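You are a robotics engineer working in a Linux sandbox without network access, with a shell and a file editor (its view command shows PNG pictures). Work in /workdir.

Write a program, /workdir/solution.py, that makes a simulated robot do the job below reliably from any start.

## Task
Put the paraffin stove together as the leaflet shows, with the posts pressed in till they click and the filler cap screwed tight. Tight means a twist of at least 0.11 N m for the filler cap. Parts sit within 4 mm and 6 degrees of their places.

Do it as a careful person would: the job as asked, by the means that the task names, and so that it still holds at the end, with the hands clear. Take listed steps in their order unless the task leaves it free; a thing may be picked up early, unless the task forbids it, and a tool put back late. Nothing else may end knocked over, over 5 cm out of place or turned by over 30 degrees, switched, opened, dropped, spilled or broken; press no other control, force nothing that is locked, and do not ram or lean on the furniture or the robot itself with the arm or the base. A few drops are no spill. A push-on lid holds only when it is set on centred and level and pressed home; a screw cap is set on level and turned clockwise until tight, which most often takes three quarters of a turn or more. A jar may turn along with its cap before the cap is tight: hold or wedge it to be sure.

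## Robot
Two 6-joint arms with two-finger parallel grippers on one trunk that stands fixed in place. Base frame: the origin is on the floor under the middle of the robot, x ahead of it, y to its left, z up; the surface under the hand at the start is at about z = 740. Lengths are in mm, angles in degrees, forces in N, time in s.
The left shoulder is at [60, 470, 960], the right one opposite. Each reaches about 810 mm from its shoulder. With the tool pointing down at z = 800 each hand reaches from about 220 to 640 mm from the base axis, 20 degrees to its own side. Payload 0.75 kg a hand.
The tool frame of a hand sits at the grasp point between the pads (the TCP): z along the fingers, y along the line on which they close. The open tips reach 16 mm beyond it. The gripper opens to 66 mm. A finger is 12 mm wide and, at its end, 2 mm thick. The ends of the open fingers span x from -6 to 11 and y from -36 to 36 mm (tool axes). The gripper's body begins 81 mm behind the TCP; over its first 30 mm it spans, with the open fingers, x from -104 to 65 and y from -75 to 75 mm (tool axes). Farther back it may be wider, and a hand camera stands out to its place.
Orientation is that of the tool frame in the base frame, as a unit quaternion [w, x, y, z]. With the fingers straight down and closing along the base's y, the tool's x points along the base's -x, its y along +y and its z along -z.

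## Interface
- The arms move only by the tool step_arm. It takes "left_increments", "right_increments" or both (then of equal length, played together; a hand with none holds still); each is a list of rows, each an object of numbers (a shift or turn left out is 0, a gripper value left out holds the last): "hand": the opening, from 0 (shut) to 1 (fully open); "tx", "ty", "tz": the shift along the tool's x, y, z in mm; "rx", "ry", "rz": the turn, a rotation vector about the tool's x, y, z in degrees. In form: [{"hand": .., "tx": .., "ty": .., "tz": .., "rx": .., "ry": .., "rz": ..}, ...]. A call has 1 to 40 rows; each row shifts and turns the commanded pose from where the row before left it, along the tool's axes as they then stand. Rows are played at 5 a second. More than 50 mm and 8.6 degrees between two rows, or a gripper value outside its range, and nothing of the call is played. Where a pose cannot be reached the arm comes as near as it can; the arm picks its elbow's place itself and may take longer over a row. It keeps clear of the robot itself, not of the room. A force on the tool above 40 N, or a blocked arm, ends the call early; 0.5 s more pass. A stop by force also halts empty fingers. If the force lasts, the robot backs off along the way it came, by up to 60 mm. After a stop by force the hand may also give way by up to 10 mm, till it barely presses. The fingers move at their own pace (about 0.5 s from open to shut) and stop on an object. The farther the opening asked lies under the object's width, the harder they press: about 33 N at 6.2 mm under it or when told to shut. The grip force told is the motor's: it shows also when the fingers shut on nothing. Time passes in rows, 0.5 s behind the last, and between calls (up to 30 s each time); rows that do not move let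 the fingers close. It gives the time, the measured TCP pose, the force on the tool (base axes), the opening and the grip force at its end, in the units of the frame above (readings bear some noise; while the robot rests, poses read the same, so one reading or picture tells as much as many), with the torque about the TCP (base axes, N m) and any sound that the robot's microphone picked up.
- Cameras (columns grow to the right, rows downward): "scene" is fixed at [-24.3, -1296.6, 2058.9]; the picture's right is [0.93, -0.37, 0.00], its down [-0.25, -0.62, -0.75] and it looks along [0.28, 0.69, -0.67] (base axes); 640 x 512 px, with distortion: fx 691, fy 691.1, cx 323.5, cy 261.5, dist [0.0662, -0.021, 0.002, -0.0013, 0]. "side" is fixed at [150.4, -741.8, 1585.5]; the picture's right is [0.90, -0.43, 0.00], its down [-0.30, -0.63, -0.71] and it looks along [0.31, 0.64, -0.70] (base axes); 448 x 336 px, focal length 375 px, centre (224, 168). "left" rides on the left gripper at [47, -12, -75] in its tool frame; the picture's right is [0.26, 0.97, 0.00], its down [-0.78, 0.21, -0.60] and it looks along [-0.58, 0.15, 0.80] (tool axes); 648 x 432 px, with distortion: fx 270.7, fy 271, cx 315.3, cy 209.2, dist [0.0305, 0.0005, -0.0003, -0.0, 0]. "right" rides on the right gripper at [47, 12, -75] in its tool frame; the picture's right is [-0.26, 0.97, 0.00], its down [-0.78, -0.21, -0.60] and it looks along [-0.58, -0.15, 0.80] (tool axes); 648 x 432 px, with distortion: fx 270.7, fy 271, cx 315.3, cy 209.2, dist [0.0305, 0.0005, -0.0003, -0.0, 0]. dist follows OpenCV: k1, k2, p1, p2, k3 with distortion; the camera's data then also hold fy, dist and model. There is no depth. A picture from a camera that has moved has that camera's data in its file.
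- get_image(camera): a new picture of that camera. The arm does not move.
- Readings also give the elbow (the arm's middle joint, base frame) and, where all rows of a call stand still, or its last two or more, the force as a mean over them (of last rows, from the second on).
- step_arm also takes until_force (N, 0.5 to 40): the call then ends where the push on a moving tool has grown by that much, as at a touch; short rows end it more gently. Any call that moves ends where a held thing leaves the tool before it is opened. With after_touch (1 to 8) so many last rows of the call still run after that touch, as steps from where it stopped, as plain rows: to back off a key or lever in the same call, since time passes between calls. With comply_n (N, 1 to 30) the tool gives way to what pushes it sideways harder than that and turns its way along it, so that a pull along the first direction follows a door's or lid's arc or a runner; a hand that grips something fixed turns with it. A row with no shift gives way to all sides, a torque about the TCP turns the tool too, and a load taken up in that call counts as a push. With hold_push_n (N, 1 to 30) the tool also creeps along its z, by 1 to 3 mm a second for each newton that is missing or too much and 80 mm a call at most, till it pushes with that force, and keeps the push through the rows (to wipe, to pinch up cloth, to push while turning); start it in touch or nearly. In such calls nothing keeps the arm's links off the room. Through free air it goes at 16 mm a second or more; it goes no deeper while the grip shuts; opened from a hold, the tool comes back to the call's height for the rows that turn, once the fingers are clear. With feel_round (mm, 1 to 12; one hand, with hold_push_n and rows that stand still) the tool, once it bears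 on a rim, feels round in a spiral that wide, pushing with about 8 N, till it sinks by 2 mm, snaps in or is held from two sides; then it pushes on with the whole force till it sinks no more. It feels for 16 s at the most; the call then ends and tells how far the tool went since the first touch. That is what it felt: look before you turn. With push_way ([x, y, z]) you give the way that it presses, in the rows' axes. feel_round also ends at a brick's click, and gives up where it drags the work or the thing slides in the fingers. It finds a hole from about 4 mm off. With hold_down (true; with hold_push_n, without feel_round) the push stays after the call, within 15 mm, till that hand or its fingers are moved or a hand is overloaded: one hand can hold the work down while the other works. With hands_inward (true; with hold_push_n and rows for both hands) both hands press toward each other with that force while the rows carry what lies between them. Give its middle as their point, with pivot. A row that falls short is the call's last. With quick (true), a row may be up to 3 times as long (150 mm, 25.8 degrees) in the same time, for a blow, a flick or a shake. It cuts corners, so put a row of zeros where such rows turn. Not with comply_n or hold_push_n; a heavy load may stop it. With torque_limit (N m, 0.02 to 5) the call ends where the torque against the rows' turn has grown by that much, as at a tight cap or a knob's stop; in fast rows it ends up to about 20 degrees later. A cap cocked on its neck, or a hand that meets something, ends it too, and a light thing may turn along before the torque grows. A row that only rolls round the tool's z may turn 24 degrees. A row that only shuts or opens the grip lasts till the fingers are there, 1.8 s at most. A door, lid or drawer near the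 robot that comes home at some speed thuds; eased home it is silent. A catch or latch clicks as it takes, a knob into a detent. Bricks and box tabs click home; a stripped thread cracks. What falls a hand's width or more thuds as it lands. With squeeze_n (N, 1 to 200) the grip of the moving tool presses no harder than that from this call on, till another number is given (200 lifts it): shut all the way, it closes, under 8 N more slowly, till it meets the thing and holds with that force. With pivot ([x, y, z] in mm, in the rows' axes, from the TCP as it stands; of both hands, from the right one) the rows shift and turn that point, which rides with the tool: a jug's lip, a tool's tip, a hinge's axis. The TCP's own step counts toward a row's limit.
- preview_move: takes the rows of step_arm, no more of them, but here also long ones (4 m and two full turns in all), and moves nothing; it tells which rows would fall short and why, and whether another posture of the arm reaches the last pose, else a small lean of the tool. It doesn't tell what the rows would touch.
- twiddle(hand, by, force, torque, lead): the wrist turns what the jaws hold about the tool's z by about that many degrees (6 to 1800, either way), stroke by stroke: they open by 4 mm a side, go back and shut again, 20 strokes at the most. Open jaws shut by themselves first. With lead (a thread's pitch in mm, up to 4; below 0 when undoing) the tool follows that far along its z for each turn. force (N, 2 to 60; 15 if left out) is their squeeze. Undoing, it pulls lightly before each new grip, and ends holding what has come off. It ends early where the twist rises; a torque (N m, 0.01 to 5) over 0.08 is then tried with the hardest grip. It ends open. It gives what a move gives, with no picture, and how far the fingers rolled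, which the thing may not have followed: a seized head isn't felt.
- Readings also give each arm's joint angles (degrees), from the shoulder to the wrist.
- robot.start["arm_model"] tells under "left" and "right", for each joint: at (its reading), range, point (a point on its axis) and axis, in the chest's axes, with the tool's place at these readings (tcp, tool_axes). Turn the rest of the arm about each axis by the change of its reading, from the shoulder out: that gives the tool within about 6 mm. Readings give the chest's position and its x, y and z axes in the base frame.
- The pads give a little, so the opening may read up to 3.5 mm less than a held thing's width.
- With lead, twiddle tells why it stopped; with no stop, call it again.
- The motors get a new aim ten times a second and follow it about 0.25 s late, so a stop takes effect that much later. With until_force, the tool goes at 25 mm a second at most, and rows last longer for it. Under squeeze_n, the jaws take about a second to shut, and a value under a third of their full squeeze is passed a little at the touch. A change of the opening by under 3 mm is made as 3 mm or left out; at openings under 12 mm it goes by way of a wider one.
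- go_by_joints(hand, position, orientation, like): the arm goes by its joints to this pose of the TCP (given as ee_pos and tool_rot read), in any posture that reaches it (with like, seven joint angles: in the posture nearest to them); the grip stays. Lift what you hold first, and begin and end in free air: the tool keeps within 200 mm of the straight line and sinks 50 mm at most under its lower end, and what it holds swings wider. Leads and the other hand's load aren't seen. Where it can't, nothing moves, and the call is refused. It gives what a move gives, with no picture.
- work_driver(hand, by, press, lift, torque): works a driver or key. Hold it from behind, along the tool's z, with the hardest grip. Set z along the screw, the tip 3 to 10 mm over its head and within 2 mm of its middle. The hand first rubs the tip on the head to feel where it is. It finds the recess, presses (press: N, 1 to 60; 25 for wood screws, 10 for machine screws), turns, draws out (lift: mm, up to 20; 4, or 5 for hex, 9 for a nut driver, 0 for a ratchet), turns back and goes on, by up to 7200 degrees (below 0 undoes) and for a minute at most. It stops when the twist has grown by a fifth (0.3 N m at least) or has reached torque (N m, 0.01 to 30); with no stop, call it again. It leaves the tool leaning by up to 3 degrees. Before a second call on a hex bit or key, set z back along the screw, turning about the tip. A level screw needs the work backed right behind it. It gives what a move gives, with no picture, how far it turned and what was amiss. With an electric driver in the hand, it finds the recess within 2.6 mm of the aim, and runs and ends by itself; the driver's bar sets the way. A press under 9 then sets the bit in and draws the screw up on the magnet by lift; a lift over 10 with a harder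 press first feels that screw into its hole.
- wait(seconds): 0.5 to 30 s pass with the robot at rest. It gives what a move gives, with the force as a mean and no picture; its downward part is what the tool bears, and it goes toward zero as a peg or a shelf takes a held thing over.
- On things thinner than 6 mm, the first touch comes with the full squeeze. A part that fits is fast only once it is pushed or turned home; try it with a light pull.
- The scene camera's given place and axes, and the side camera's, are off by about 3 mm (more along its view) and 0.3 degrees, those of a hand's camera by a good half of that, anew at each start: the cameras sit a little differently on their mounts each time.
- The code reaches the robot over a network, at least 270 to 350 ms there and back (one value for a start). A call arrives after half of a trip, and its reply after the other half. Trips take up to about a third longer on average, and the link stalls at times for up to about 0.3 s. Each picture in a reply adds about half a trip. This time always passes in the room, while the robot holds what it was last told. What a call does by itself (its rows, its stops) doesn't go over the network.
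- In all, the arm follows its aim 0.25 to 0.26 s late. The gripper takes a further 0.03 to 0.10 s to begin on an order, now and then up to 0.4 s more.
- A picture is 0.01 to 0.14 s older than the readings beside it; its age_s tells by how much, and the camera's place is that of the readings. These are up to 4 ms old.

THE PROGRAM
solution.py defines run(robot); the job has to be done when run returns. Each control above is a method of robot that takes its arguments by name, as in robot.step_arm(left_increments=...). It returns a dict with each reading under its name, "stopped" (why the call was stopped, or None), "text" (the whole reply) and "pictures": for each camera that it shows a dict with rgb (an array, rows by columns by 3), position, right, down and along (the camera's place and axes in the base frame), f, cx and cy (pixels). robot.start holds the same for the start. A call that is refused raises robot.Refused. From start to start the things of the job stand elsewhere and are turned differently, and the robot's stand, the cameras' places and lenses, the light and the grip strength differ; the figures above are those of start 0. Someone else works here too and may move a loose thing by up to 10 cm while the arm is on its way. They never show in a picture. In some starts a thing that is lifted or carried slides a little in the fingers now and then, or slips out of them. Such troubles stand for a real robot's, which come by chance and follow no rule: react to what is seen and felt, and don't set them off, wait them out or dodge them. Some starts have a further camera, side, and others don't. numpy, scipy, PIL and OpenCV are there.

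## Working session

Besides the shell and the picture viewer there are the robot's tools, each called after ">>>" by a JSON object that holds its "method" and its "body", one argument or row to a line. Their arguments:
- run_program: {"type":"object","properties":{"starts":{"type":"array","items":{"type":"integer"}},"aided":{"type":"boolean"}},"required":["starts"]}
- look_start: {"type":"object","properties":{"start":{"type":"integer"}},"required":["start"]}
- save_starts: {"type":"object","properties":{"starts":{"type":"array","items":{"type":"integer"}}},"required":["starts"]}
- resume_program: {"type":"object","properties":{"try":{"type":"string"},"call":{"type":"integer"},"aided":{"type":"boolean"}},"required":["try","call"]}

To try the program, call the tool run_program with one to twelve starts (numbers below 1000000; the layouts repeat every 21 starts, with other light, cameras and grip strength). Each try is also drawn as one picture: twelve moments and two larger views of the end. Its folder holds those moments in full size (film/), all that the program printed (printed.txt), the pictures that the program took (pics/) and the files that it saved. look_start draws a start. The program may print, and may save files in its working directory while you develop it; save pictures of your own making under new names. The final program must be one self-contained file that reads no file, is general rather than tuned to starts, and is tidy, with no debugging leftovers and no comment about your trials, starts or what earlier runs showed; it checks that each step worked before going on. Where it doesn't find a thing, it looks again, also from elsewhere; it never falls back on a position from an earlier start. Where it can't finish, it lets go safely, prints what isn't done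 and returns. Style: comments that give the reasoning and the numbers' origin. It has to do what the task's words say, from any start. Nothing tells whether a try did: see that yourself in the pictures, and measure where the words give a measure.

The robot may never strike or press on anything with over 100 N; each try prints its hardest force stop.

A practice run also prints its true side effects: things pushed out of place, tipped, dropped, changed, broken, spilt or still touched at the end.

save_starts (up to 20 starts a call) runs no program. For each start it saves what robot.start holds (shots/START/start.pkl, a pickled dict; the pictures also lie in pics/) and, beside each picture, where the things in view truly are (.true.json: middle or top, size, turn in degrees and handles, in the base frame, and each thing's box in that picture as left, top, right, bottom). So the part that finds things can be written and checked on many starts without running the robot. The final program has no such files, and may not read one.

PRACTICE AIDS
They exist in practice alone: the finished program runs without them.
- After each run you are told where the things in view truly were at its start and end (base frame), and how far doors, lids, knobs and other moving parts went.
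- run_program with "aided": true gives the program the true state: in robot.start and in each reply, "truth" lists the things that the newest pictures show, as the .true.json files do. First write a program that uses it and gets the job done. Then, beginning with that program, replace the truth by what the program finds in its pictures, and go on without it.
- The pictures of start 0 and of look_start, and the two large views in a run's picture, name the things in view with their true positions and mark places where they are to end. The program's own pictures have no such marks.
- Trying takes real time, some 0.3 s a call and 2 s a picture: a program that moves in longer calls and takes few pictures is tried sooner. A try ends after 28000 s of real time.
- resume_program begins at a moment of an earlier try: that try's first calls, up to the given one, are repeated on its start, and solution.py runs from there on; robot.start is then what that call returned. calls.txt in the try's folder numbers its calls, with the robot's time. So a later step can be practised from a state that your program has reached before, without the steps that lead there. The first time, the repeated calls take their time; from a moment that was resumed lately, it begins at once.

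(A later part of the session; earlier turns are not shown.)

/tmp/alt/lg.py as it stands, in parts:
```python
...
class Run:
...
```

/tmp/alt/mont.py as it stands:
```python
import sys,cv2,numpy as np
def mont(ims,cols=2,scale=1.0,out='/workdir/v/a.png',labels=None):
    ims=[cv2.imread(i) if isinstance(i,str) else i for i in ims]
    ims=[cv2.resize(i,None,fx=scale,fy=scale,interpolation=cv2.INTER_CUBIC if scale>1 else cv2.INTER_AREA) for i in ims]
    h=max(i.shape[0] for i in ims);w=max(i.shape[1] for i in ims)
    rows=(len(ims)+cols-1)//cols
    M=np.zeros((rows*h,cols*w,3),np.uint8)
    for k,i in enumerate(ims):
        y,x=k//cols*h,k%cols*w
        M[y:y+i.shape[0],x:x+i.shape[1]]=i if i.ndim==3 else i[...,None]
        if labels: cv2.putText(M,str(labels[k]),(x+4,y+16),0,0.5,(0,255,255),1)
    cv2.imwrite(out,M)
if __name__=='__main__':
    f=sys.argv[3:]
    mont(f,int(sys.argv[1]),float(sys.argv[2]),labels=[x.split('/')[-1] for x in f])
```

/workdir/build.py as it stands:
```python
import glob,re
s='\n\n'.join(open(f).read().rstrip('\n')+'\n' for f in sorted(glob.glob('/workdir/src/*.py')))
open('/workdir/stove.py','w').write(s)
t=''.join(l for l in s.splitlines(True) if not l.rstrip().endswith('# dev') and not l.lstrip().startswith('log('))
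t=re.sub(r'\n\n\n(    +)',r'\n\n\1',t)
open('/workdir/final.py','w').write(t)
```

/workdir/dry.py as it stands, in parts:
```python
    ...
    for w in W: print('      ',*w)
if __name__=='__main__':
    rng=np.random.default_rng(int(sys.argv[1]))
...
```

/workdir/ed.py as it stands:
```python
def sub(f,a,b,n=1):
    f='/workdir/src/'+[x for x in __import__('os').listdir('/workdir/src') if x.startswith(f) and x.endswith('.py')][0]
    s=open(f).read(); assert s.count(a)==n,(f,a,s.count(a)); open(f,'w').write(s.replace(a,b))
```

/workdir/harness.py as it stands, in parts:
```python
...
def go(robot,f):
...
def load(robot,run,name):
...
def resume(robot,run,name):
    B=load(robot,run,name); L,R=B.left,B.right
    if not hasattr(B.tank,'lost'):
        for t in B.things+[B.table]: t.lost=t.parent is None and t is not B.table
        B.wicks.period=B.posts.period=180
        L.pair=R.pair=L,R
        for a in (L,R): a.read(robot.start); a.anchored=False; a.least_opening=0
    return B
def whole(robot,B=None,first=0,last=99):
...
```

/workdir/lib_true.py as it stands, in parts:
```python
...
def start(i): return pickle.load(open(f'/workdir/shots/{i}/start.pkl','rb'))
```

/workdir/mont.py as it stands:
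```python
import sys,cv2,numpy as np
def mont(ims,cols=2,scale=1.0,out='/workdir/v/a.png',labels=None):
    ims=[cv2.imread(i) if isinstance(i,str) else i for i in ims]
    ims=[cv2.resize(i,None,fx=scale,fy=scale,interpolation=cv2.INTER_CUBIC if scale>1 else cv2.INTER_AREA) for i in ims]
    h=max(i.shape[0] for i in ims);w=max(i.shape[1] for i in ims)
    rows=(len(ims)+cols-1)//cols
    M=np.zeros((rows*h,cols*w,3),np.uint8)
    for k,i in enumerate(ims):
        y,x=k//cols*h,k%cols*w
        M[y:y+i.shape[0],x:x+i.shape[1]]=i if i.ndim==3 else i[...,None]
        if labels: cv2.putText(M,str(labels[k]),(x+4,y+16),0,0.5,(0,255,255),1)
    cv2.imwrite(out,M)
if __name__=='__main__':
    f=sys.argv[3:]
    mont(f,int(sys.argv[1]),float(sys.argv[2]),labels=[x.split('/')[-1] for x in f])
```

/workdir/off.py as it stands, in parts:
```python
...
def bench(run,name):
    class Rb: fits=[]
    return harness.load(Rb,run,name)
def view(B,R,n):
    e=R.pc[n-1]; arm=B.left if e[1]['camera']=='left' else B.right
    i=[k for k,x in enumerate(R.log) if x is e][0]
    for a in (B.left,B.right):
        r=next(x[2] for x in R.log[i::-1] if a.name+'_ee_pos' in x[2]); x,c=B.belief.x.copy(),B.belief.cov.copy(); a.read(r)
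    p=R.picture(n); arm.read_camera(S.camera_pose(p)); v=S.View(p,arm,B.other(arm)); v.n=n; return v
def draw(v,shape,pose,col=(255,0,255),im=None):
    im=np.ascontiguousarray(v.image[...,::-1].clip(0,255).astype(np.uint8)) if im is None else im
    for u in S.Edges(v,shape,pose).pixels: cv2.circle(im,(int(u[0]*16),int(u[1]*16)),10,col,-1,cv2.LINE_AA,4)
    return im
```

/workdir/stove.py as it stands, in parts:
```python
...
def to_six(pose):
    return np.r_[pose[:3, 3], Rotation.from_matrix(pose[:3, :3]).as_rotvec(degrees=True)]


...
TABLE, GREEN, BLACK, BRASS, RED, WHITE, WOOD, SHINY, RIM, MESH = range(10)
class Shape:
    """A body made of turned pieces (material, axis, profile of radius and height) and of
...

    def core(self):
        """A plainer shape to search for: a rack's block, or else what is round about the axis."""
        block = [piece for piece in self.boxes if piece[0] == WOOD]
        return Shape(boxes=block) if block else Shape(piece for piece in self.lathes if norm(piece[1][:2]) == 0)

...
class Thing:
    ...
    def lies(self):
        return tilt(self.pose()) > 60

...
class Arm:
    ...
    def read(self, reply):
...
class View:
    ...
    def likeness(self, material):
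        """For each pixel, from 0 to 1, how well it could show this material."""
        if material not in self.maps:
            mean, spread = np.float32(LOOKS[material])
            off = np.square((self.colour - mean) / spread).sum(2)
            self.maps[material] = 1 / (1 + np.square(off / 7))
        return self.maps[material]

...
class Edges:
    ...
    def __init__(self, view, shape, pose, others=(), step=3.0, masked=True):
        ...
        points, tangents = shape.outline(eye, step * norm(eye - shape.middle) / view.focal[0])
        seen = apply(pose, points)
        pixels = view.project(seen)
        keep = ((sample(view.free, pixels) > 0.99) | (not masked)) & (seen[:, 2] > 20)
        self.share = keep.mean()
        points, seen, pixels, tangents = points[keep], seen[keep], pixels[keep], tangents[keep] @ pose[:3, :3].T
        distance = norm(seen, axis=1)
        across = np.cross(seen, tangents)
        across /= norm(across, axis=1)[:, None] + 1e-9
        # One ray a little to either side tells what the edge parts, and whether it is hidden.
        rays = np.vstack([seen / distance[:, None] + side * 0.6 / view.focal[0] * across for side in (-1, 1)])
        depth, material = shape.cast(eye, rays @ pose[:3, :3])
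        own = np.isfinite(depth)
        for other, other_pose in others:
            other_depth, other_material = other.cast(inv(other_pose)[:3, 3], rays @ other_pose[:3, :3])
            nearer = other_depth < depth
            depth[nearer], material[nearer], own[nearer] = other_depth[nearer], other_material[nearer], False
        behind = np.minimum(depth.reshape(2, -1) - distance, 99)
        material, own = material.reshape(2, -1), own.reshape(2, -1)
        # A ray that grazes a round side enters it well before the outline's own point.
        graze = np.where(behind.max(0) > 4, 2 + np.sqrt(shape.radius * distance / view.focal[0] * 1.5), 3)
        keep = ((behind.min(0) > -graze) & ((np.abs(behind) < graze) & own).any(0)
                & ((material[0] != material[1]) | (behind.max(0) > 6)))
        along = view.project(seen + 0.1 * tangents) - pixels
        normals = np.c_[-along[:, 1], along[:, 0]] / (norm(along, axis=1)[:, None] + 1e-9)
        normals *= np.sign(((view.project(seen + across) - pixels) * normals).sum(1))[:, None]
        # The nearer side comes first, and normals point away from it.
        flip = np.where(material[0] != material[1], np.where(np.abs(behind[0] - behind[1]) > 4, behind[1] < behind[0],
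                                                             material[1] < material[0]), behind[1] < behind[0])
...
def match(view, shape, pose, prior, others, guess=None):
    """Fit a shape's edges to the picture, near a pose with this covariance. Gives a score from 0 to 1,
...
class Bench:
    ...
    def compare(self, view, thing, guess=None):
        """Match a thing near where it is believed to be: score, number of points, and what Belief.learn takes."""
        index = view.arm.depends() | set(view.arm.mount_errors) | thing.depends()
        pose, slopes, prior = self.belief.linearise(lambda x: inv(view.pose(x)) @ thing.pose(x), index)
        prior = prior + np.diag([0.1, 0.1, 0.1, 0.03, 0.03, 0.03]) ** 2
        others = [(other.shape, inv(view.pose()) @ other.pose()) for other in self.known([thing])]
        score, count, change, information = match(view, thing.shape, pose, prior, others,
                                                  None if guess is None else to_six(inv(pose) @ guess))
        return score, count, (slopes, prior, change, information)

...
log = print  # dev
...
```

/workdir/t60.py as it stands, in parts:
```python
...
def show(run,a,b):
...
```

```bash
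cd /workdir && grep -v 'evidence' runs/047_start17/dev.txt | cut -c1-200 | head -40; echo; grep -v evidence runs/048_start19/dev.txt | cut -c1-200 | head -30; ls runs/047_start17/pics | head -30
```

```text
  guess narrow sleeve [ 338.41 -207.01  737.65] 90.0 89.7 [ 303.42 -223.83  766.74] 91.0
  guess narrow sleeve [ 339.13 -206.32  737.66] 90.0 90.3 [ 303.51 -223.72  766.64] 91.0
  guess narrow sleeve [ 338.94 -206.16  737.66] 90.0 90.7 [ 303.49 -223.73  766.65] 91.0
plan narrow sleeve right 10.0 37.0 [  48.   66.   55.  -11.   93. -153.] [ 64.  53.  65. -82.  36. -79.]
Trying again, as the narrow sleeve is not where it should be.
  guess narrow sleeve [ 338.4  -207.23  737.62] 90.0 93.1 [ 303.3  -224.15  766.93] 91.0
  guess narrow sleeve [ 338.98 -206.79  737.63] 90.0 93.0 [ 303.37 -224.07  766.87] 91.0
  guess narrow sleeve [ 339.34 -206.34  737.63] 90.0 93.8 [ 303.43 -223.99  766.75] 91.0
plan narrow sleeve right 10.0 37.0 [  48.   66.   55.  -11.   93. -153.] [ 64.  54.  65. -82.  36. -79.]
Trying again, as the narrow sleeve is not where it should be.
  guess narrow sleeve [ 303.42 -223.98  755.64] 0.0 4.7 [ 313.5  -218.9   755.01] 11.0
  guess narrow sleeve [ 338.55 -206.95  737.61] 90.0 92.4 [ 303.4  -224.04  766.42] 91.0
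  guess narrow sleeve [ 339.11 -206.28  737.62] 90.0 93.0 [ 303.43 -223.92  766.39] 91.0
  guess narrow sleeve [ 338.57 -206.52  737.61] 90.0 92.8 [ 303.38 -223.98  766.41] 91.0
plan narrow sleeve right 10.0 37.0 [  48.   66.   55.  -11.   93. -153.] [ 64.  53.  65. -82.  36. -79.]
Trying again, as the narrow sleeve is not where it should be.
  guess narrow sleeve [ 339.1 -206.3  737.6] 90.0 93.2 [ 303.39 -224.08  766.52] 91.0
  guess narrow sleeve [ 339.02 -206.62  737.6 ] 90.0 93.4 [ 303.36 -224.1   766.54] 91.0
  guess narrow sleeve [ 339.   -206.66  737.6 ] 90.0 93.8 [ 303.37 -224.09  766.52] 91.0
plan narrow sleeve right 10.1 37.0 [  48.   66.   56.  -11.   93. -153.] [ 64.  53.  65. -82.  36. -79.]
Trying again, as the narrow sleeve is not where it should be.
  guess narrow sleeve [ 303.32 -224.06  737.63] 0.0 3.1 [ 316.44 -214.44  743.98] 19.0
  guess narrow sleeve [ 339.06 -206.6   737.59] 90.0 95.8 [ 303.67 -223.9   766.7 ] 91.0
  guess narrow sleeve [ 338.8  -206.8   737.59] 90.0 96.0 [ 303.6  -223.91  766.78] 91.0
  guess narrow sleeve [ 338.96 -206.28  737.59] 90.0 96.0 [ 303.66 -223.85  766.67] 91.0
plan narrow sleeve right 10.0 37.0 [  48.   66.   55.  -11.   93. -153.] [ 64.  53.  65. -82.  36. -79.]
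Trying again, as the narrow sleeve is not where it should be.
  guess narrow sleeve [ 303.64 -223.84  755.62] 0.0 4.0 [ 314.09 -217.5   757.42] 8.0
  guess narrow sleeve [ 339.1  -206.37  737.57] 90.0 93.6 [ 303.38 -223.54  766.32] 91.0
  guess narrow sleeve [ 338.95 -206.43  737.57] 90.0 94.1 [ 303.35 -223.54  766.35] 91.0
  guess narrow sleeve [ 339.08 -206.24  737.57] 90.0 94.5 [ 303.39 -223.53  766.3 ] 91.0
plan narrow sleeve right 10.1 37.0 [  48.   66.   55.  -11.   93. -153.] [ 64.  54.  65. -82.  36. -79.]
Trying again, as the narrow sleeve is not where it should be.
  guess narrow sleeve [ 303.34 -223.5   737.61] 0.0 3.9 [ 316.53 -212.8   744.19] 14.0
  guess narrow sleeve [ 339.05 -206.44  737.57] 90.0 93.8 [ 303.62 -223.71  766.62] 91.0
  guess narrow sleeve [ 338.99 -206.6   737.57] 90.0 94.1 [ 303.61 -223.69  766.61] 91.0
  guess narrow sleeve [ 338.8  -206.43  737.57] 90.0 95.0 [ 303.56 -223.66  766.63] 91.0
plan narrow sleeve right 10.0 37.0 [  48.   66.   55.  -11.   93. -153.] [ 64.  54.  65. -82.  36. -79.]
Trying again, as the narrow sleeve is not where it should be.
  guess narrow sleeve [ 303.54 -223.65  755.59] 0.0 3.5 [ 312.47 -219.34  758.61] 9.0

  guess narrow sleeve [ 492.44 -397.22  737.29] 0.0 6.4 [ 493.95 -400.62  738.17] 1.0
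  [9] !! step_arm None ['right hand out of reach, approached as far as the arm can: row 4 (row 4: the arm is stretched; short by 29.0 mm and 2.0 degrees)']
  [11] !! step_arm None ['right hand out of reach, approached as far as the arm can: row 1 (row 1: the arm is stretched; short by 25.0 mm and 7.0 degrees)']
  [13] !! step_arm None ['right hand out of reach, approached as far as the arm can: row 1 (row 1: the arm is stretched; short by 39.0 mm and 7.0 degrees)']
  [15] !! step_arm None ['right hand out of reach, approached as far as the arm can: row 1 (row 1: the arm is stretched; short by 43.0 mm and 3.0 degrees)']
  [17] !! step_arm None ['right hand out of reach, approached as far as the arm can: row 1 (row 1: the arm is stretched; short by 43.0 mm and 5.0 degrees)']
  [19] !! step_arm None ['right hand out of reach, approached as far as the arm can: row 1 (row 1: the arm is stretched; short by 44.0 mm and 2.0 degrees)']
  [21] !! step_arm None ['right hand out of reach, approached as far as the arm can: row 1 (row 1: the arm is stretched; short by 49.0 mm and 1.0 degrees)']
  [23] !! step_arm None ['right hand out of reach, approached as far as the arm can: row 18 (row 18: the arm is stretched; short by 25.0 mm and 7.0 degrees)']
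  [25] !! step_arm None ['right hand out of reach, approached as far as the arm can: row 24 (row 24: the arm is stretched; short by 26.0 mm and 7.0 degrees)']
  guess narrow sleeve [547.28 -22.87 737.5 ] 90.0 11.2 [549.64 -75.35 750.63] 76.0
  [27] !! step_arm None ['right hand out of reach, approached as far as the arm can: row 8 (row 8: joint 6 at its end (1 is at the shoulder); short by 14.0 mm and 6.0 degrees)']
making room for right
Trying again, as the right hand has no free way.
making room for right
Trying again, as the right hand has no free way.
making room for right
Trying again, as the right hand has no free way.
making room for right
Trying again, as the right hand has no free way.
making room for right
Trying again, as the right hand has no free way.
making room for right
Trying again, as the right hand has no free way.
making room for right
Trying again, as the right hand has no free way.
making room for right
TROUBLE the right hand has no free way
== saved end at call 432 t=1021.0
real 104s cpu 34s calls 48
435_right.json
435_right.png
440_right.json
440_right.png
442_right.json
442_right.png
444_right.json
444_right.png
448_right.json
448_right.png
454_right.json
454_right.png
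456_right.json
456_right.png
458_right.json
458_right.png
462_right.json
462_right.png
468_right.json
468_right.png
470_right.json
470_right.png
472_right.json
472_right.png
476_right.json
476_right.png
482_right.json
482_right.png
484_right.json
484_right.png
```

View /workdir/runs/047_start17/film.png

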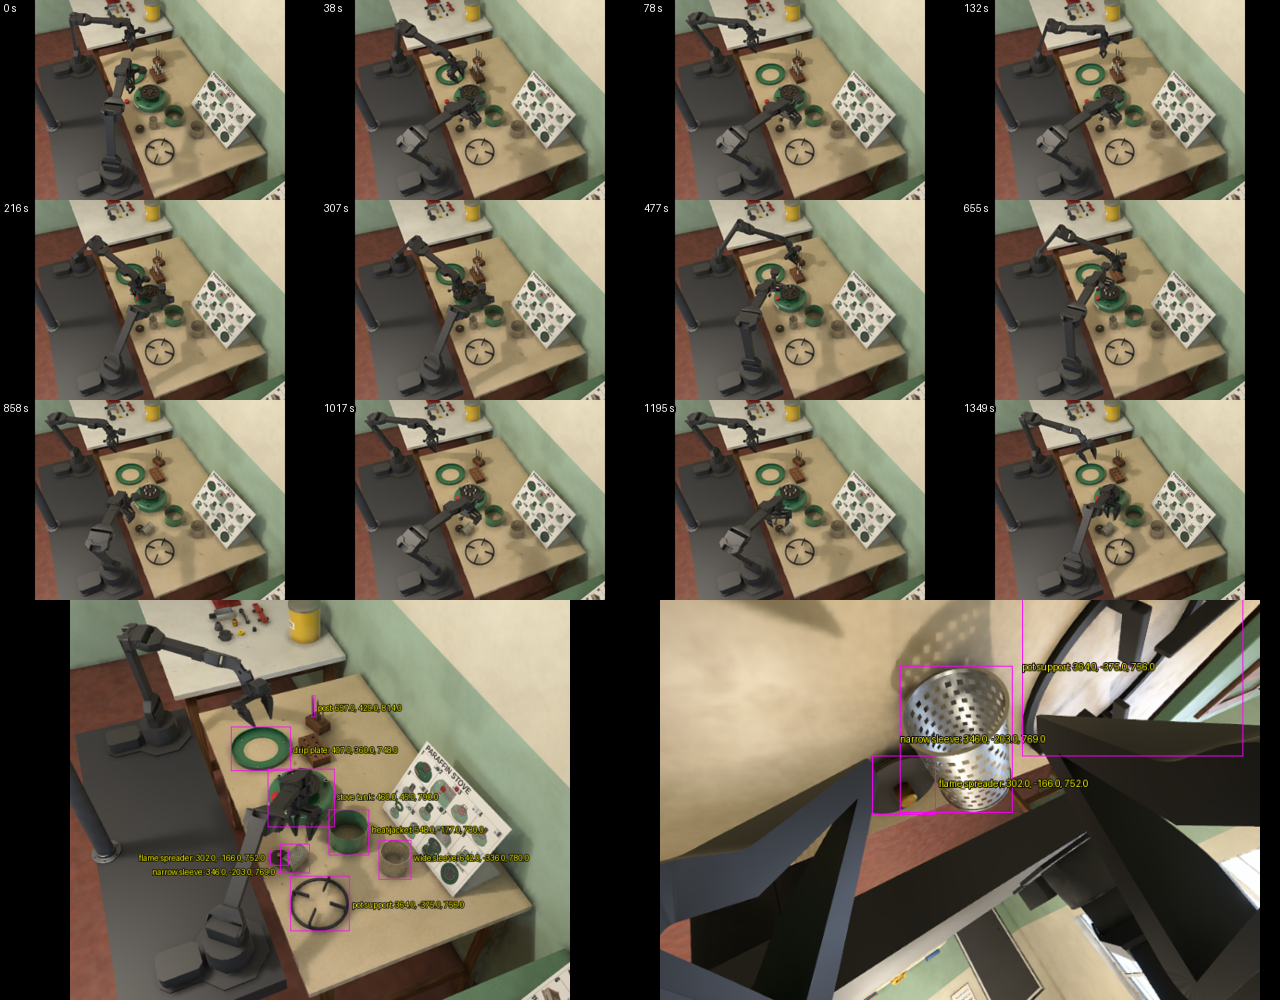

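```bash
cd /workdir && cat t60.py; cat off.py | head -40; grep -n 'evidence' runs/047_start17/dev.txt | head -12; python3 - <<'E'
import pickle
d=pickle.load(open('/workdir/runs/047_start17/log.pkl','rb'))
for i,f in enumerate(d['fits'][:400]):
    if f['call'] in range(9,16) : print(i,f['n'],f['call'],f['name'],round(f['score'],2),f['count'],f['change'].round(1))
E
```

```text
from lg import *
import sys
def show(run,a,b):
    R=Run(run)
    for i in range(a,b):
        n,kw,r=R.log[i]
        if n=='get_image': print(i,n,kw); continue
        side='right' if 'right_increments' in kw or kw.get('hand')=='right' else 'left'
        rows=kw.get(side+'_increments',[])
        print(i,n,side,'t',r['t'],'rows',len(rows),{k:v for k,v in kw.items() if 'incr' not in k and k not in('like','orientation','position')},r[side+'_ee_pos'],'open',r[side+'_opening'],'gf',r[side+'_grasp_force'],'F',r[side+'_ft_force'],r['stopped'],r.get('heard'))
        if r['stopped']:
            for k,row in enumerate(rows): print('     ',k+1,np.array([row.get(x,0) for x in('tx','ty','tz','rx','ry','rz')]),row.get('hand'))
# offline: a bench from a pickle, views from a run's pictures
from lg import *
import harness
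def bench(run,name):
    class Rb: fits=[]
    return harness.load(Rb,run,name)
def view(B,R,n):
    e=R.pc[n-1]; arm=B.left if e[1]['camera']=='left' else B.right
    i=[k for k,x in enumerate(R.log) if x is e][0]
    for a in (B.left,B.right):
        r=next(x[2] for x in R.log[i::-1] if a.name+'_ee_pos' in x[2]); x,c=B.belief.x.copy(),B.belief.cov.copy(); a.read(r)
    p=R.picture(n); arm.read_camera(S.camera_pose(p)); v=S.View(p,arm,B.other(arm)); v.n=n; return v
def draw(v,shape,pose,col=(255,0,255),im=None):
    im=np.ascontiguousarray(v.image[...,::-1].clip(0,255).astype(np.uint8)) if im is None else im
    for u in S.Edges(v,shape,pose).pixels: cv2.circle(im,(int(u[0]*16),int(u[1]*16)),10,col,-1,cv2.LINE_AA,4)
    return im
1:   evidence narrow sleeve 0.15 1 -27.4 best 3.0
2:   evidence narrow sleeve 0.15 1 -14.2 best 3.0
3:   evidence narrow sleeve 0.15 1 -24.9 best 3.0
4:   evidence narrow sleeve 0.15 1 -21.2 best 3.0
9:   evidence narrow sleeve 0.15 1 0.0 best 3.0
11:   evidence narrow sleeve 0.15 1 -26.1 best 3.0
12:   evidence narrow sleeve 0.15 1 -16.7 best 3.0
13:   evidence narrow sleeve 0.15 1 -24.9 best 3.0
14:   evidence narrow sleeve 0.15 1 -20.5 best 3.0
19:   evidence narrow sleeve 0.15 1 0.0 best 3.0
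21:   evidence narrow sleeve 0.15 1 -27.6 best 3.0
22:   evidence narrow sleeve 0.15 1 -15.5 best 3.0
72 4 12 narrow sleeve 0.12 319 [-1.5 -1.5 -2.7 -0.2 -1.4  0.2]
73 4 12 narrow sleeve 0.13 318 [ 1.2 -3.1 -4.3 -0.8 -2.4  0.7]
```

```bash
cd /workdir && cat lg.py; python3 - <<'E'
from off import *
R=Run('047')
f=R.fits[73] if hasattr(R,'fits') else None
B=bench('047','end')
v=view(B,R,4)
im=draw(v,f['shape'],f['pose'])
im2=draw(v,f['shape'],S.inv(f['cam'])@f['cam']@f['pose'],(0,255,0))
like=(v.likeness(S.MESH)*255).astype(np.uint8); 
out=np.vstack([np.hstack([im[40:300,230:490],cv2.cvtColor(like,cv2.COLOR_GRAY2BGR)[40:300,230:490]])])
cv2.imwrite('v/a.png',cv2.resize(out,None,fx=2.4,fy=2.4,interpolation=cv2.INTER_CUBIC))
print(v.colour[150,330],v.colour[60,200])
E
```

```text
import pickle,glob,cv2,numpy as np,stove as S
from mont import mont
np.set_printoptions(precision=2,suppress=True,linewidth=200)
def rundir(r): return sorted(glob.glob(f'/workdir/runs/{r}*'))[0]
class Run:
    def __init__(s,r):
        s.d=rundir(r); D=pickle.load(open(s.d+'/log.pkl','rb')); s.log=D['log']; s.fits=D['fits']; s.D=D
        s.pc=[e for e in s.log if e[0]=='get_image']; f=sorted(glob.glob(s.d+'/pics/*.png'),key=lambda p:int(p.split('/')[-1].split('_')[0])); s.files=f[len(f)-len(s.pc):]
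    def bgr(s,n): return cv2.imread(s.files[n-1])
    def picture(s,n):
        e=s.pc[n-1]; p=dict(e[2]['pictures'][e[1]['camera']]); p['rgb']=s.bgr(n)[...,::-1].copy(); return p
    def view(s,n,free=None):
        class A:
            q=None; opening=66; belief=S.Belief(); mount=np.eye(4); mount_errors=belief.add(np.zeros(6))
            def pose(s,x=None,q=None): return S.shift(0,0,0)
        h=S.View.hide; S.View.hide=lambda *a:None; v=S.View(s.picture(n),A(),A()); S.View.hide=h
        if free is not None: v.free=np.unpackbits(free).reshape(v.free.shape).astype(np.float32)
        return v
    def show(s,f,size=420,pose=None,prior=True,full=False,draw=True):
        v=s.view(f['n'],f['free']); T=f['pose']@S.to_pose(f['change']) if pose is None else pose
        E=S.Edges(v,f['shape'],T,f['others']); E0=S.Edges(v,f['shape'],f['pose'],f['others'])
        uv=np.vstack([E.pixels,E0.pixels]) 
        if not len(uv) or full: uv=np.array([[0,0],[648,432.]])
        c=(uv.max(0)+uv.min(0))/2; hw=max((uv.max(0)-uv.min(0)).max()/2*(1 if full else 1.1)+(0 if full else 8),35)
        k=size/2/hw; M=np.array([[k,0,size/2-k*c[0]],[0,k,size/2-k*c[1]]]); im=cv2.warpAffine(s.bgr(f['n']),M,(size,size),flags=cv2.INTER_CUBIC)
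        for e,col in ([(E0,(255,255,0))] if prior else [])+[(E,(255,0,255))]:
            for u in (e.pixels@M[:,:2].T+M[:,2]) if draw else (): cv2.circle(im,(int(u[0]*16),int(u[1]*16)),13,col,-1,cv2.LINE_AA,4)
        cv2.putText(im,f"{f['n']} {f['arm'][0]} {f['name']} {f['score']:.2f}",(4,14),0,.5,(0,255,255),1); return im
[-0.35 -0.06 -0.09] [0.06 0.02 0.02]
```

View /workdir/v/a.png

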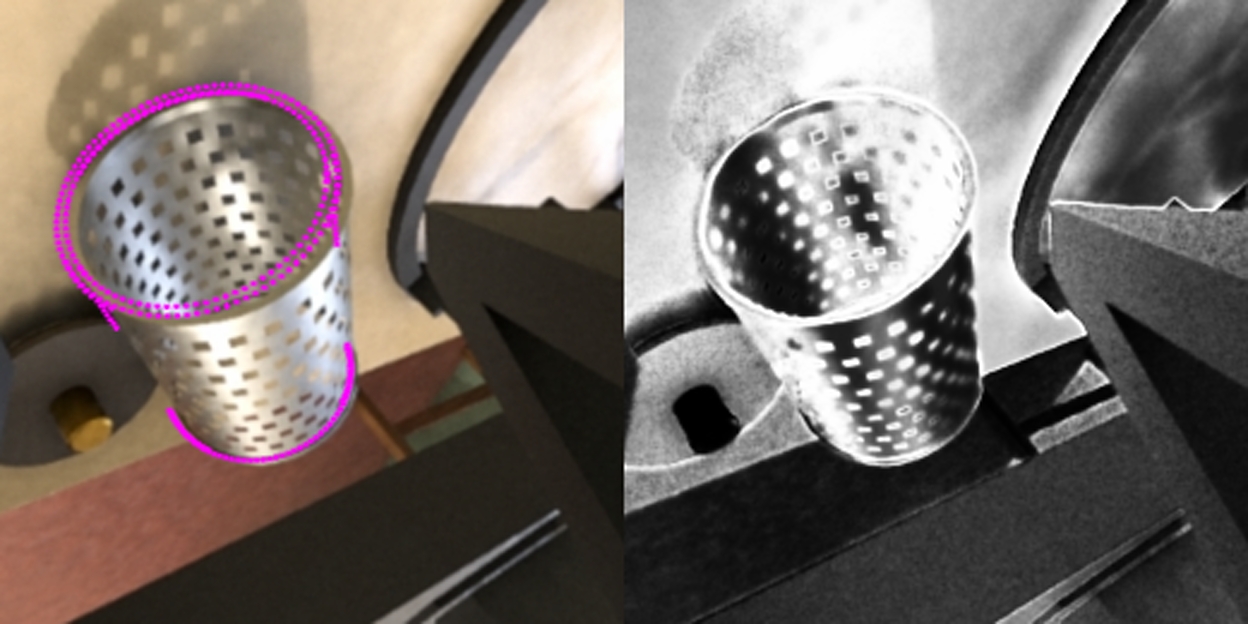

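```bash
cd /workdir && python3 - <<'E'
from off import *
R=Run('047')
fs=[f for f in R.fits if f['name']=='narrow sleeve' and f['score']>0.0 and np.linalg.norm(f['pose'][:3,3])<260][:4]
ims=[R.show(f,420,prior=False) for f in fs[:3]]
for f in fs: print(f['n'],f['score'],f['count'],f['change'])
cv2.imwrite('v/a.png',np.hstack(ims))
E
```

```text
4 0.1228017517429213 319 [-1.48 -1.53 -2.66 -0.16 -1.42  0.17]
4 0.12602621314309181 318 [ 1.16 -3.1  -4.3  -0.82 -2.45  0.69]
8 0.12452840170012494 317 [-1.38 -1.09 -2.54 -0.04 -1.37  0.11]
8 0.1174545099083174 314 [ 1.08 -2.75 -3.93 -0.8  -2.4   0.59]
```

View /workdir/v/a.png

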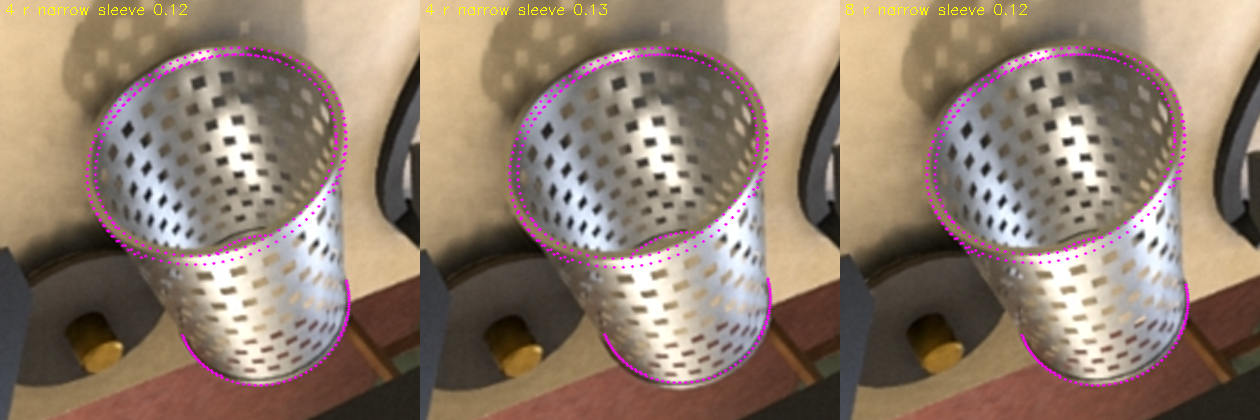

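```bash
cd /workdir && cat > t73.py <<'E'
from off import *
import re,types
src=open('stove.py').read()
new=src.replace("graze = np.where(behind.max(0) > 4, 2 + np.sqrt(shape.radius * distance / view.focal[0] * 1.5), 3)",
 "graze = np.where(behind.max(0) > 4, 2 + np.sqrt(shape.radius * distance / view.focal[0] * 1.5) / np.maximum(slant, 0.4), 3)").replace("across /= norm(across, axis=1)[:, None] + 1e-9","slant = norm(across, axis=1) / distance\n        across /= norm(across, axis=1)[:, None] + 1e-9")
N=types.ModuleType('N'); exec(new,N.__dict__)
if __name__=='__main__':
  R=Run('047')
  fs=[f for f in R.fits if f['name']=='narrow sleeve' and f['score']>0.0 and np.linalg.norm(f['pose'][:3,3])<260][:2]
  fs+=[f for f in R.fits if f['name']=='narrow sleeve' and f['score']>0.3][:3]
  for f in fs:
    v=R.view(f['n'],f['free']); sh=f['shape']
    for nm,shape in (('same',sh),('rim shiny',S.Shape([(S.SHINY if m==S.RIM else m,a,p) for m,a,p in sh.lathes])),('rim mesh',S.Shape([(S.MESH,a,p) for m,a,p in sh.lathes])),('all shiny',S.Shape([(S.SHINY,a,p) for m,a,p in sh.lathes]))):
        print(f['n'],nm,[(round(r[0],2),r[1],r[2].round(1)) for r in (M.match(v,shape,f['pose'],f['prior'],f['others'],None) for M in (S,N))])
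E
python3 t73.py
```

```text
4 same [(np.float64(0.12), 319, array([-1.5, -1.5, -2.7, -0.2, -1.4,  0.2])), (np.float64(0.15), 378, array([-1.6, -1.4, -2.4, -0.3, -1.4,  0.1]))]
4 rim shiny [(np.float64(0.22), 312, array([-2.1, -1.3, -0.4,  0. , -0.7,  0.1])), (np.float64(0.23), 368, array([-2.2, -1.2, -0.4,  0. , -0.6,  0.1]))]
4 rim mesh [(np.float64(0.2), 204, array([-2.1, -1.2, -0.6,  0.1, -0.4,  0.1])), (np.float64(0.23), 258, array([-2.2, -1.2, -0.5,  0.1, -0.5,  0.1]))]
4 all shiny [(np.float64(0.24), 204, array([-2.2, -1.3, -0.6,  0.1, -0.4,  0.1])), (np.float64(0.28), 258, array([-2.2, -1.2, -0.5,  0.1, -0.4,  0.1]))]
4 same [(np.float64(0.13), 317, array([ 0.9, -3. , -4. , -1. , -2.4,  0.6])), (np.float64(0.16), 378, array([-1.5, -1.5, -2.4, -0.3, -1.6,  0.3]))]
4 rim shiny [(np.float64(0.22), 312, array([-2.1, -1.3, -0.4, -0. , -0.7,  0.3])), (np.float64(0.24), 368, array([-2.2, -1.2, -0.3,  0. , -0.7,  0.3]))]
4 rim mesh [(np.float64(0.18), 196, array([ 1. , -3.1, -4.2,  0.2, -0.6,  0.9])), (np.float64(0.23), 258, array([-2.4, -1.2, -0.3,  0. , -0.6,  0.3]))]
4 all shiny [(np.float64(0.25), 200, array([-1.3, -1.6, -4.2,  1.3,  1.2,  0.7])), (np.float64(0.21), 271, array([-1.5, -1.5, -2.2, -0.3, -1.6,  0.3]))]
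1 same [(np.float64(0.36), 134, array([-0.6,  0.2,  0.6,  0.1,  0.9, -0. ])), (np.float64(0.35), 153, array([-0.5,  0.2,  0.7,  0. ,  0.9, -0.1]))]
1 rim shiny [(np.float64(0.36), 134, array([-0.6,  0.2,  0.6,  0.1,  0.9, -0. ])), (np.float64(0.35), 153, array([-0.5,  0.2,  0.7,  0. ,  0.9, -0.1]))]
1 rim mesh [(np.float64(0.36), 134, array([-0.6,  0.2,  0.6,  0.1,  0.9, -0. ])), (np.float64(0.35), 153, array([-0.5,  0.2,  0.7,  0. ,  0.9, -0.1]))]
1 all shiny [(np.float64(0.38), 134, array([-0.6,  0.1,  0.7,  0. ,  0.9, -0. ])), (np.float64(0.36), 153, array([-0.5,  0.2,  0.7, -0. ,  1. , -0. ]))]
2 same [(np.float64(0.41), 126, array([0.1, 0.2, 0.4, 0. , 0.2, 0. ])), (np.float64(0.39), 146, array([0.2, 0.2, 0.4, 0. , 0.2, 0. ]))]
2 rim shiny [(np.float64(0.41), 126, array([0.1, 0.2, 0.4, 0. , 0.2, 0. ])), (np.float64(0.39), 146, array([0.2, 0.2, 0.4, 0. , 0.2, 0. ]))]
2 rim mesh [(np.float64(0.41), 126, array([0.1, 0.2, 0.4, 0. , 0.2, 0. ])), (np.float64(0.39), 146, array([0.2, 0.2, 0.4, 0. , 0.2, 0. ]))]
2 all shiny [(np.float64(0.41), 126, array([0.1, 0.2, 0.4, 0. , 0.3, 0. ])), (np.float64(0.39), 146, array([0.1, 0.2, 0.4, 0. , 0.3, 0. ]))]
3 same [(np.float64(0.42), 122, array([ 0.5,  0.2,  0.1,  0.1, -0.1, -0.1])), (np.float64(0.4), 142, array([ 0.5,  0.2,  0.1,  0. , -0.1, -0.1]))]
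3 rim shiny [(np.float64(0.42), 122, array([ 0.5,  0.2,  0.1,  0.1, -0.1, -0.1])), (np.float64(0.4), 142, array([ 0.5,  0.2,  0.1,  0. , -0.1, -0.1]))]
3 rim mesh [(np.float64(0.42), 122, array([ 0.5,  0.2,  0.1,  0.1, -0.1, -0.1])), (np.float64(0.4), 142, array([ 0.5,  0.2,  0.1,  0. , -0.1, -0.1]))]
3 all shiny [(np.float64(0.42), 122, array([ 0.5,  0.2,  0.1,  0.1, -0.1, -0.1])), (np.float64(0.4), 142, array([ 0.5,  0.2,  0.1,  0. , -0.1, -0.1]))]
```

```bash
cd /workdir && cat > t74.py <<'E'
from t73 import *
import collections
rng=np.random.default_rng(0); out=collections.defaultdict(list)
for run in ('046_start13','046_start22'):
    R=Run(run)
    by=collections.defaultdict(list)
    for f in R.fits:
        if f['score']>0.16 and f['guess'] is None: by[f['name']].append(f)
    for name,fs in by.items():
        for i in rng.permutation(len(fs))[:10]:
            f=fs[i]; v=R.view(f['n'],f['free'])
            for sh in [f['shape']]+[o[0] for o in f['others']]: sh.is_rod=sh.top>10*sh.radius
            a,b=(M.match(v,f['shape'],f['pose'],f['prior'],f['others'],None) for M in (S,N))
            out[name].append((a[0],b[0],a[1],b[1],np.linalg.norm((a[2]-b[2])[:3])))
for n,o in out.items():
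    o=np.array(o); print(n,len(o),o.mean(0),'min',o[:,:2].min(0),'maxd',o[:,4].max().round(2))
E
python3 t74.py; grep -v evidence runs/046_start19/printed.txt | tail -22 | cut -c1-170
```

```text
pot support 20 [  0.4    0.4  292.45 298.8    0.05] min [0.19 0.19] maxd 0.25
heat jacket 20 [  0.34   0.33  97.95 104.95   0.04] min [0.18 0.18] maxd 0.26
wide sleeve 20 [  0.33   0.33 220.6  229.35   0.03] min [0.24 0.25] maxd 0.15
flame spreader 20 [  0.35   0.35 111.6  112.75   0.04] min [0.15 0.15] maxd 0.25
narrow sleeve 20 [  0.35   0.34 148.15 160.1    0.1 ] min [0.22 0.22] maxd 0.68
drip plate 20 [  0.45   0.44 115.75 116.75   0.01] min [0.27 0.27] maxd 0.09
wick rack 20 [  0.46   0.46 291.7  291.75   0.  ] min [0.28 0.28] maxd 0.02
post rack 20 [  0.53   0.53 148.1  148.15   0.  ] min [0.4 0.4] maxd 0.01
filler cap 20 [ 0.63  0.62 57.35 65.9   0.07] min [0.5  0.49] maxd 0.25
tank 20 [  0.38   0.37 288.3  294.75   0.03] min [0.25 0.24] maxd 0.08
wick 20 [ 0.48  0.47 65.15 65.5   0.16] min [0.29 0.29] maxd 2.51
post 20 [ 0.43  0.42 71.65 75.3   0.07] min [0.23 0.15] maxd 0.9
plan narrow sleeve right -16.3 28.0 [ 42.  49.  88. -26.  17.  45.] [41. 54. 64. 85. 28. 82.]
plan narrow sleeve left -inf
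Trying again, as there is no way to handle the narrow sleeve.
  guess narrow sleeve [ 503.42 -133.97  738.8 ] 90.0 55.1 [ 465.22 -150.    766.99] 90.0
  guess narrow sleeve [ 502.36 -135.09  738.79] 90.0 55.7 [ 465.02 -150.14  767.16] 90.0
plan narrow sleeve right -16.2 28.0 [ 42.  49.  88. -27.  17.  46.] [41. 54. 64. 85. 29. 82.]
plan narrow sleeve left -inf
Trying again, as there is no way to handle the narrow sleeve.
  guess narrow sleeve [ 502.31 -134.34  738.77] 90.0 57.4 [ 464.9  -149.83  767.42] 90.0
  guess narrow sleeve [ 503.52 -133.54  738.78] 90.0 58.9 [ 465.14 -149.69  767.17] 89.0
  guess narrow sleeve [ 502.14 -134.74  738.77] 90.0 57.9 [ 464.91 -149.86  767.34] 90.0
plan narrow sleeve right -16.2 29.0 [ 42.  49.  88. -27.  16.  47.] [41. 54. 64. 85. 29. 82.]
plan narrow sleeve left -inf
Trying again, as there is no way to handle the narrow sleeve.
  guess narrow sleeve [ 503.27 -134.43  738.78] 90.0 55.3 [ 465.54 -149.81  767.11] 90.0
  guess narrow sleeve [ 503.09 -133.92  738.78] 90.0 55.7 [ 465.55 -149.81  767.03] 90.0
  guess narrow sleeve [ 503.31 -134.6   738.78] 90.0 56.8 [ 465.61 -149.88  766.84] 89.0
plan narrow sleeve right -16.6 29.0 [ 42.  49.  88. -28.  16.  47.] [41. 55. 64. 85. 29. 82.]
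plan narrow sleeve left -inf
TROUBLE there is no way to handle the narrow sleeve
== saved end at call 378 t=898.0
real 1126s cpu 134s calls 379
```

```bash
cd /workdir && python3 - <<'E'
from ed import sub
sub('a','''    def core(self):''','''    def dulled(self):
        """As it looks when it lies: a rim is bright only while it mirrors the ceiling."""
        return Shape([(SHINY if material == RIM else material, *rest) for material, *rest in self.lathes], self.boxes)

    def core(self):''')
sub('f','''        score, count, change, information = match(view, thing.shape, pose, prior, others,
                                                  None if guess is None else to_six(inv(pose) @ guess))''','''        score, count, change, information = match(view, thing.shape.dulled() if thing.lies() else thing.shape, pose, prior, others,
                                                  None if guess is None else to_six(inv(pose) @ guess))''')
E
python3 build.py; cat > solution.py <<'E'
import sys; sys.path.insert(0,'/workdir')
from harness import *
def f(robot):
    B=resume(robot,'046_start17' if robot.start['t']>898.9 else '046_start19','end'); whole(robot,B,3,3)
def run(robot): go(robot,f)
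E
python3 -c "
import pickle
for r in ('047_start17','048_start19'): print(pickle.load(open('/workdir/runs/'+r+'/log.pkl','rb'))['log'][0][2]['t'])"
```

```text
899.3
898.4
```

>>> {"method": "resume_program", "body": {
  "try": "046_start19",
  "call": 378,
  "aided": true
}}

```text
start 19: the program ran to its end; ended at 1225 s after 147 calls; force stops 0; side effects: none; picture: runs/049_start19/film.png
truly, at the start (base frame, mm): stove tank middle [491.0, 40.0, 790.0], turned -93.0 degrees; wick middle [582.0, 318.0, 803.0], turned -90.0 degrees; wick middle [582.0, 284.0, 803.0], turned -90.0 degrees; wick middle [582.0, 250.0, 803.0], turned -90.0 degrees; wick middle [582.0, 216.0, 803.0], turned -90.0 degrees; wick middle [618.0, 318.0, 803.0], turned -90.0 degrees; wick middle [618.0, 284.0, 803.0], turned -90.0 degrees; wick middle [618.0, 250.0, 803.0], turned -90.0 degrees; wick middle [618.0, 216.0, 803.0], turned -90.0 degrees; narrow sleeve middle [421.0, -172.0, 780.0], turned -91.0 degrees; wide sleeve middle [560.0, -390.0, 780.0], turned -75.0 degrees; heat jacket middle [549.0, -212.0, 780.0], turned -87.0 degrees; flame spreader middle [337.0, -156.0, 752.0], turned -109.0 degrees; drip plate middle [381.0, 347.0, 748.0], turned -83.0 degrees; pot support middle [362.0, -318.0, 756.0], turned -85.0 degrees; post middle [716.0, 429.0, 814.0], turned -106.0 degrees
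truly, at the end (base frame, mm): stove tank middle [492.0, 40.0, 790.0], turned -93.0 degrees; narrow sleeve middle [493.0, 40.0, 872.0], turned -139.0 degrees; wide sleeve middle [493.0, 41.0, 872.0], turned 31.0 degrees; heat jacket middle [491.0, 41.0, 872.0], turned -30.0 degrees; flame spreader middle [492.0, 40.0, 916.0], turned 15.0 degrees; drip plate middle [381.0, 347.0, 748.0], turned -83.0 degrees; pot support middle [362.0, -318.0, 756.0], turned -85.0 degrees; post middle [716.0, 429.0, 814.0], turned -106.0 degrees; post middle [707.0, 398.0, 814.0], turned -106.0 degrees; post middle [699.0, 367.0, 814.0], turned -106.0 degrees; filler cap middle [397.0, 46.0, 805.0], turned -70.0 degrees; wick block middle [599.0, 267.0, 760.0], turned -90.0 degrees
Trying again, as the fingers missed the narrow sleeve.
Trying again, as the narrow sleeve is not where it should be.
```

>>> {"method": "resume_program", "body": {
  "try": "046_start17",
  "call": 385,
  "aided": true
}}

```text
start 17: the program ran to its end; ended at 1156 s after 126 calls; force stops 0; side effects: none; picture: runs/050_start17/film.png
truly, at the start (base frame, mm): stove tank middle [458.0, 45.0, 790.0], turned -90.0 degrees; wick middle [576.0, 305.0, 803.0], turned -87.0 degrees; wick middle [578.0, 271.0, 803.0], turned -87.0 degrees; wick middle [579.0, 237.0, 803.0], turned -87.0 degrees; wick middle [581.0, 203.0, 803.0], turned -87.0 degrees; wick middle [612.0, 306.0, 803.0], turned -87.0 degrees; wick middle [614.0, 272.0, 803.0], turned -87.0 degrees; wick middle [615.0, 239.0, 803.0], turned -87.0 degrees; wick middle [617.0, 205.0, 803.0], turned -87.0 degrees; narrow sleeve middle [397.0, -179.0, 780.0], turned -116.0 degrees; wide sleeve middle [642.0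, -336.0, 780.0], turned -85.0 degrees; heat jacket middle [548.0, -177.0, 780.0], turned -82.0 degrees; flame spreader middle [304.0, -167.0, 752.0], turned -78.0 degrees; drip plate middle [407.0, 360.0, 748.0], turned -86.0 degrees; pot support middle [364.0, -375.0, 756.0], turned -88.0 degrees; post middle [657.0, 429.0, 814.0], turned -72.0 degrees
truly, at the end (base frame, mm): stove tank middle [460.0, 45.0, 790.0], turned -90.0 degrees; narrow sleeve middle [460.0, 45.0, 872.0], turned -11.0 degrees; wide sleeve middle [460.0, 46.0, 872.0], turned -78.0 degrees; heat jacket middle [462.0, 45.0, 872.0], turned -106.0 degrees; flame spreader middle [461.0, 46.0, 916.0], turned 61.0 degrees; drip plate middle [407.0, 360.0, 748.0], turned -86.0 degrees; pot support middle [364.0, -375.0, 756.0], turned -88.0 degrees; post middle [657.0, 429.0, 814.0], turned -72.0 degrees; post middle [667.0, 398.0, 814.0], turned -72.0 degrees; post middle [677.0, 368.0, 814.0], turned -72.0 degrees; filler cap middle [365.0, 44.0, 805.0], turned -99.0 degrees; wick block middle [594.0, 256.0, 760.0], turned -87.0 degrees; post block middle [667.0, 398.0, 760.0], turned -72.0 degrees
```

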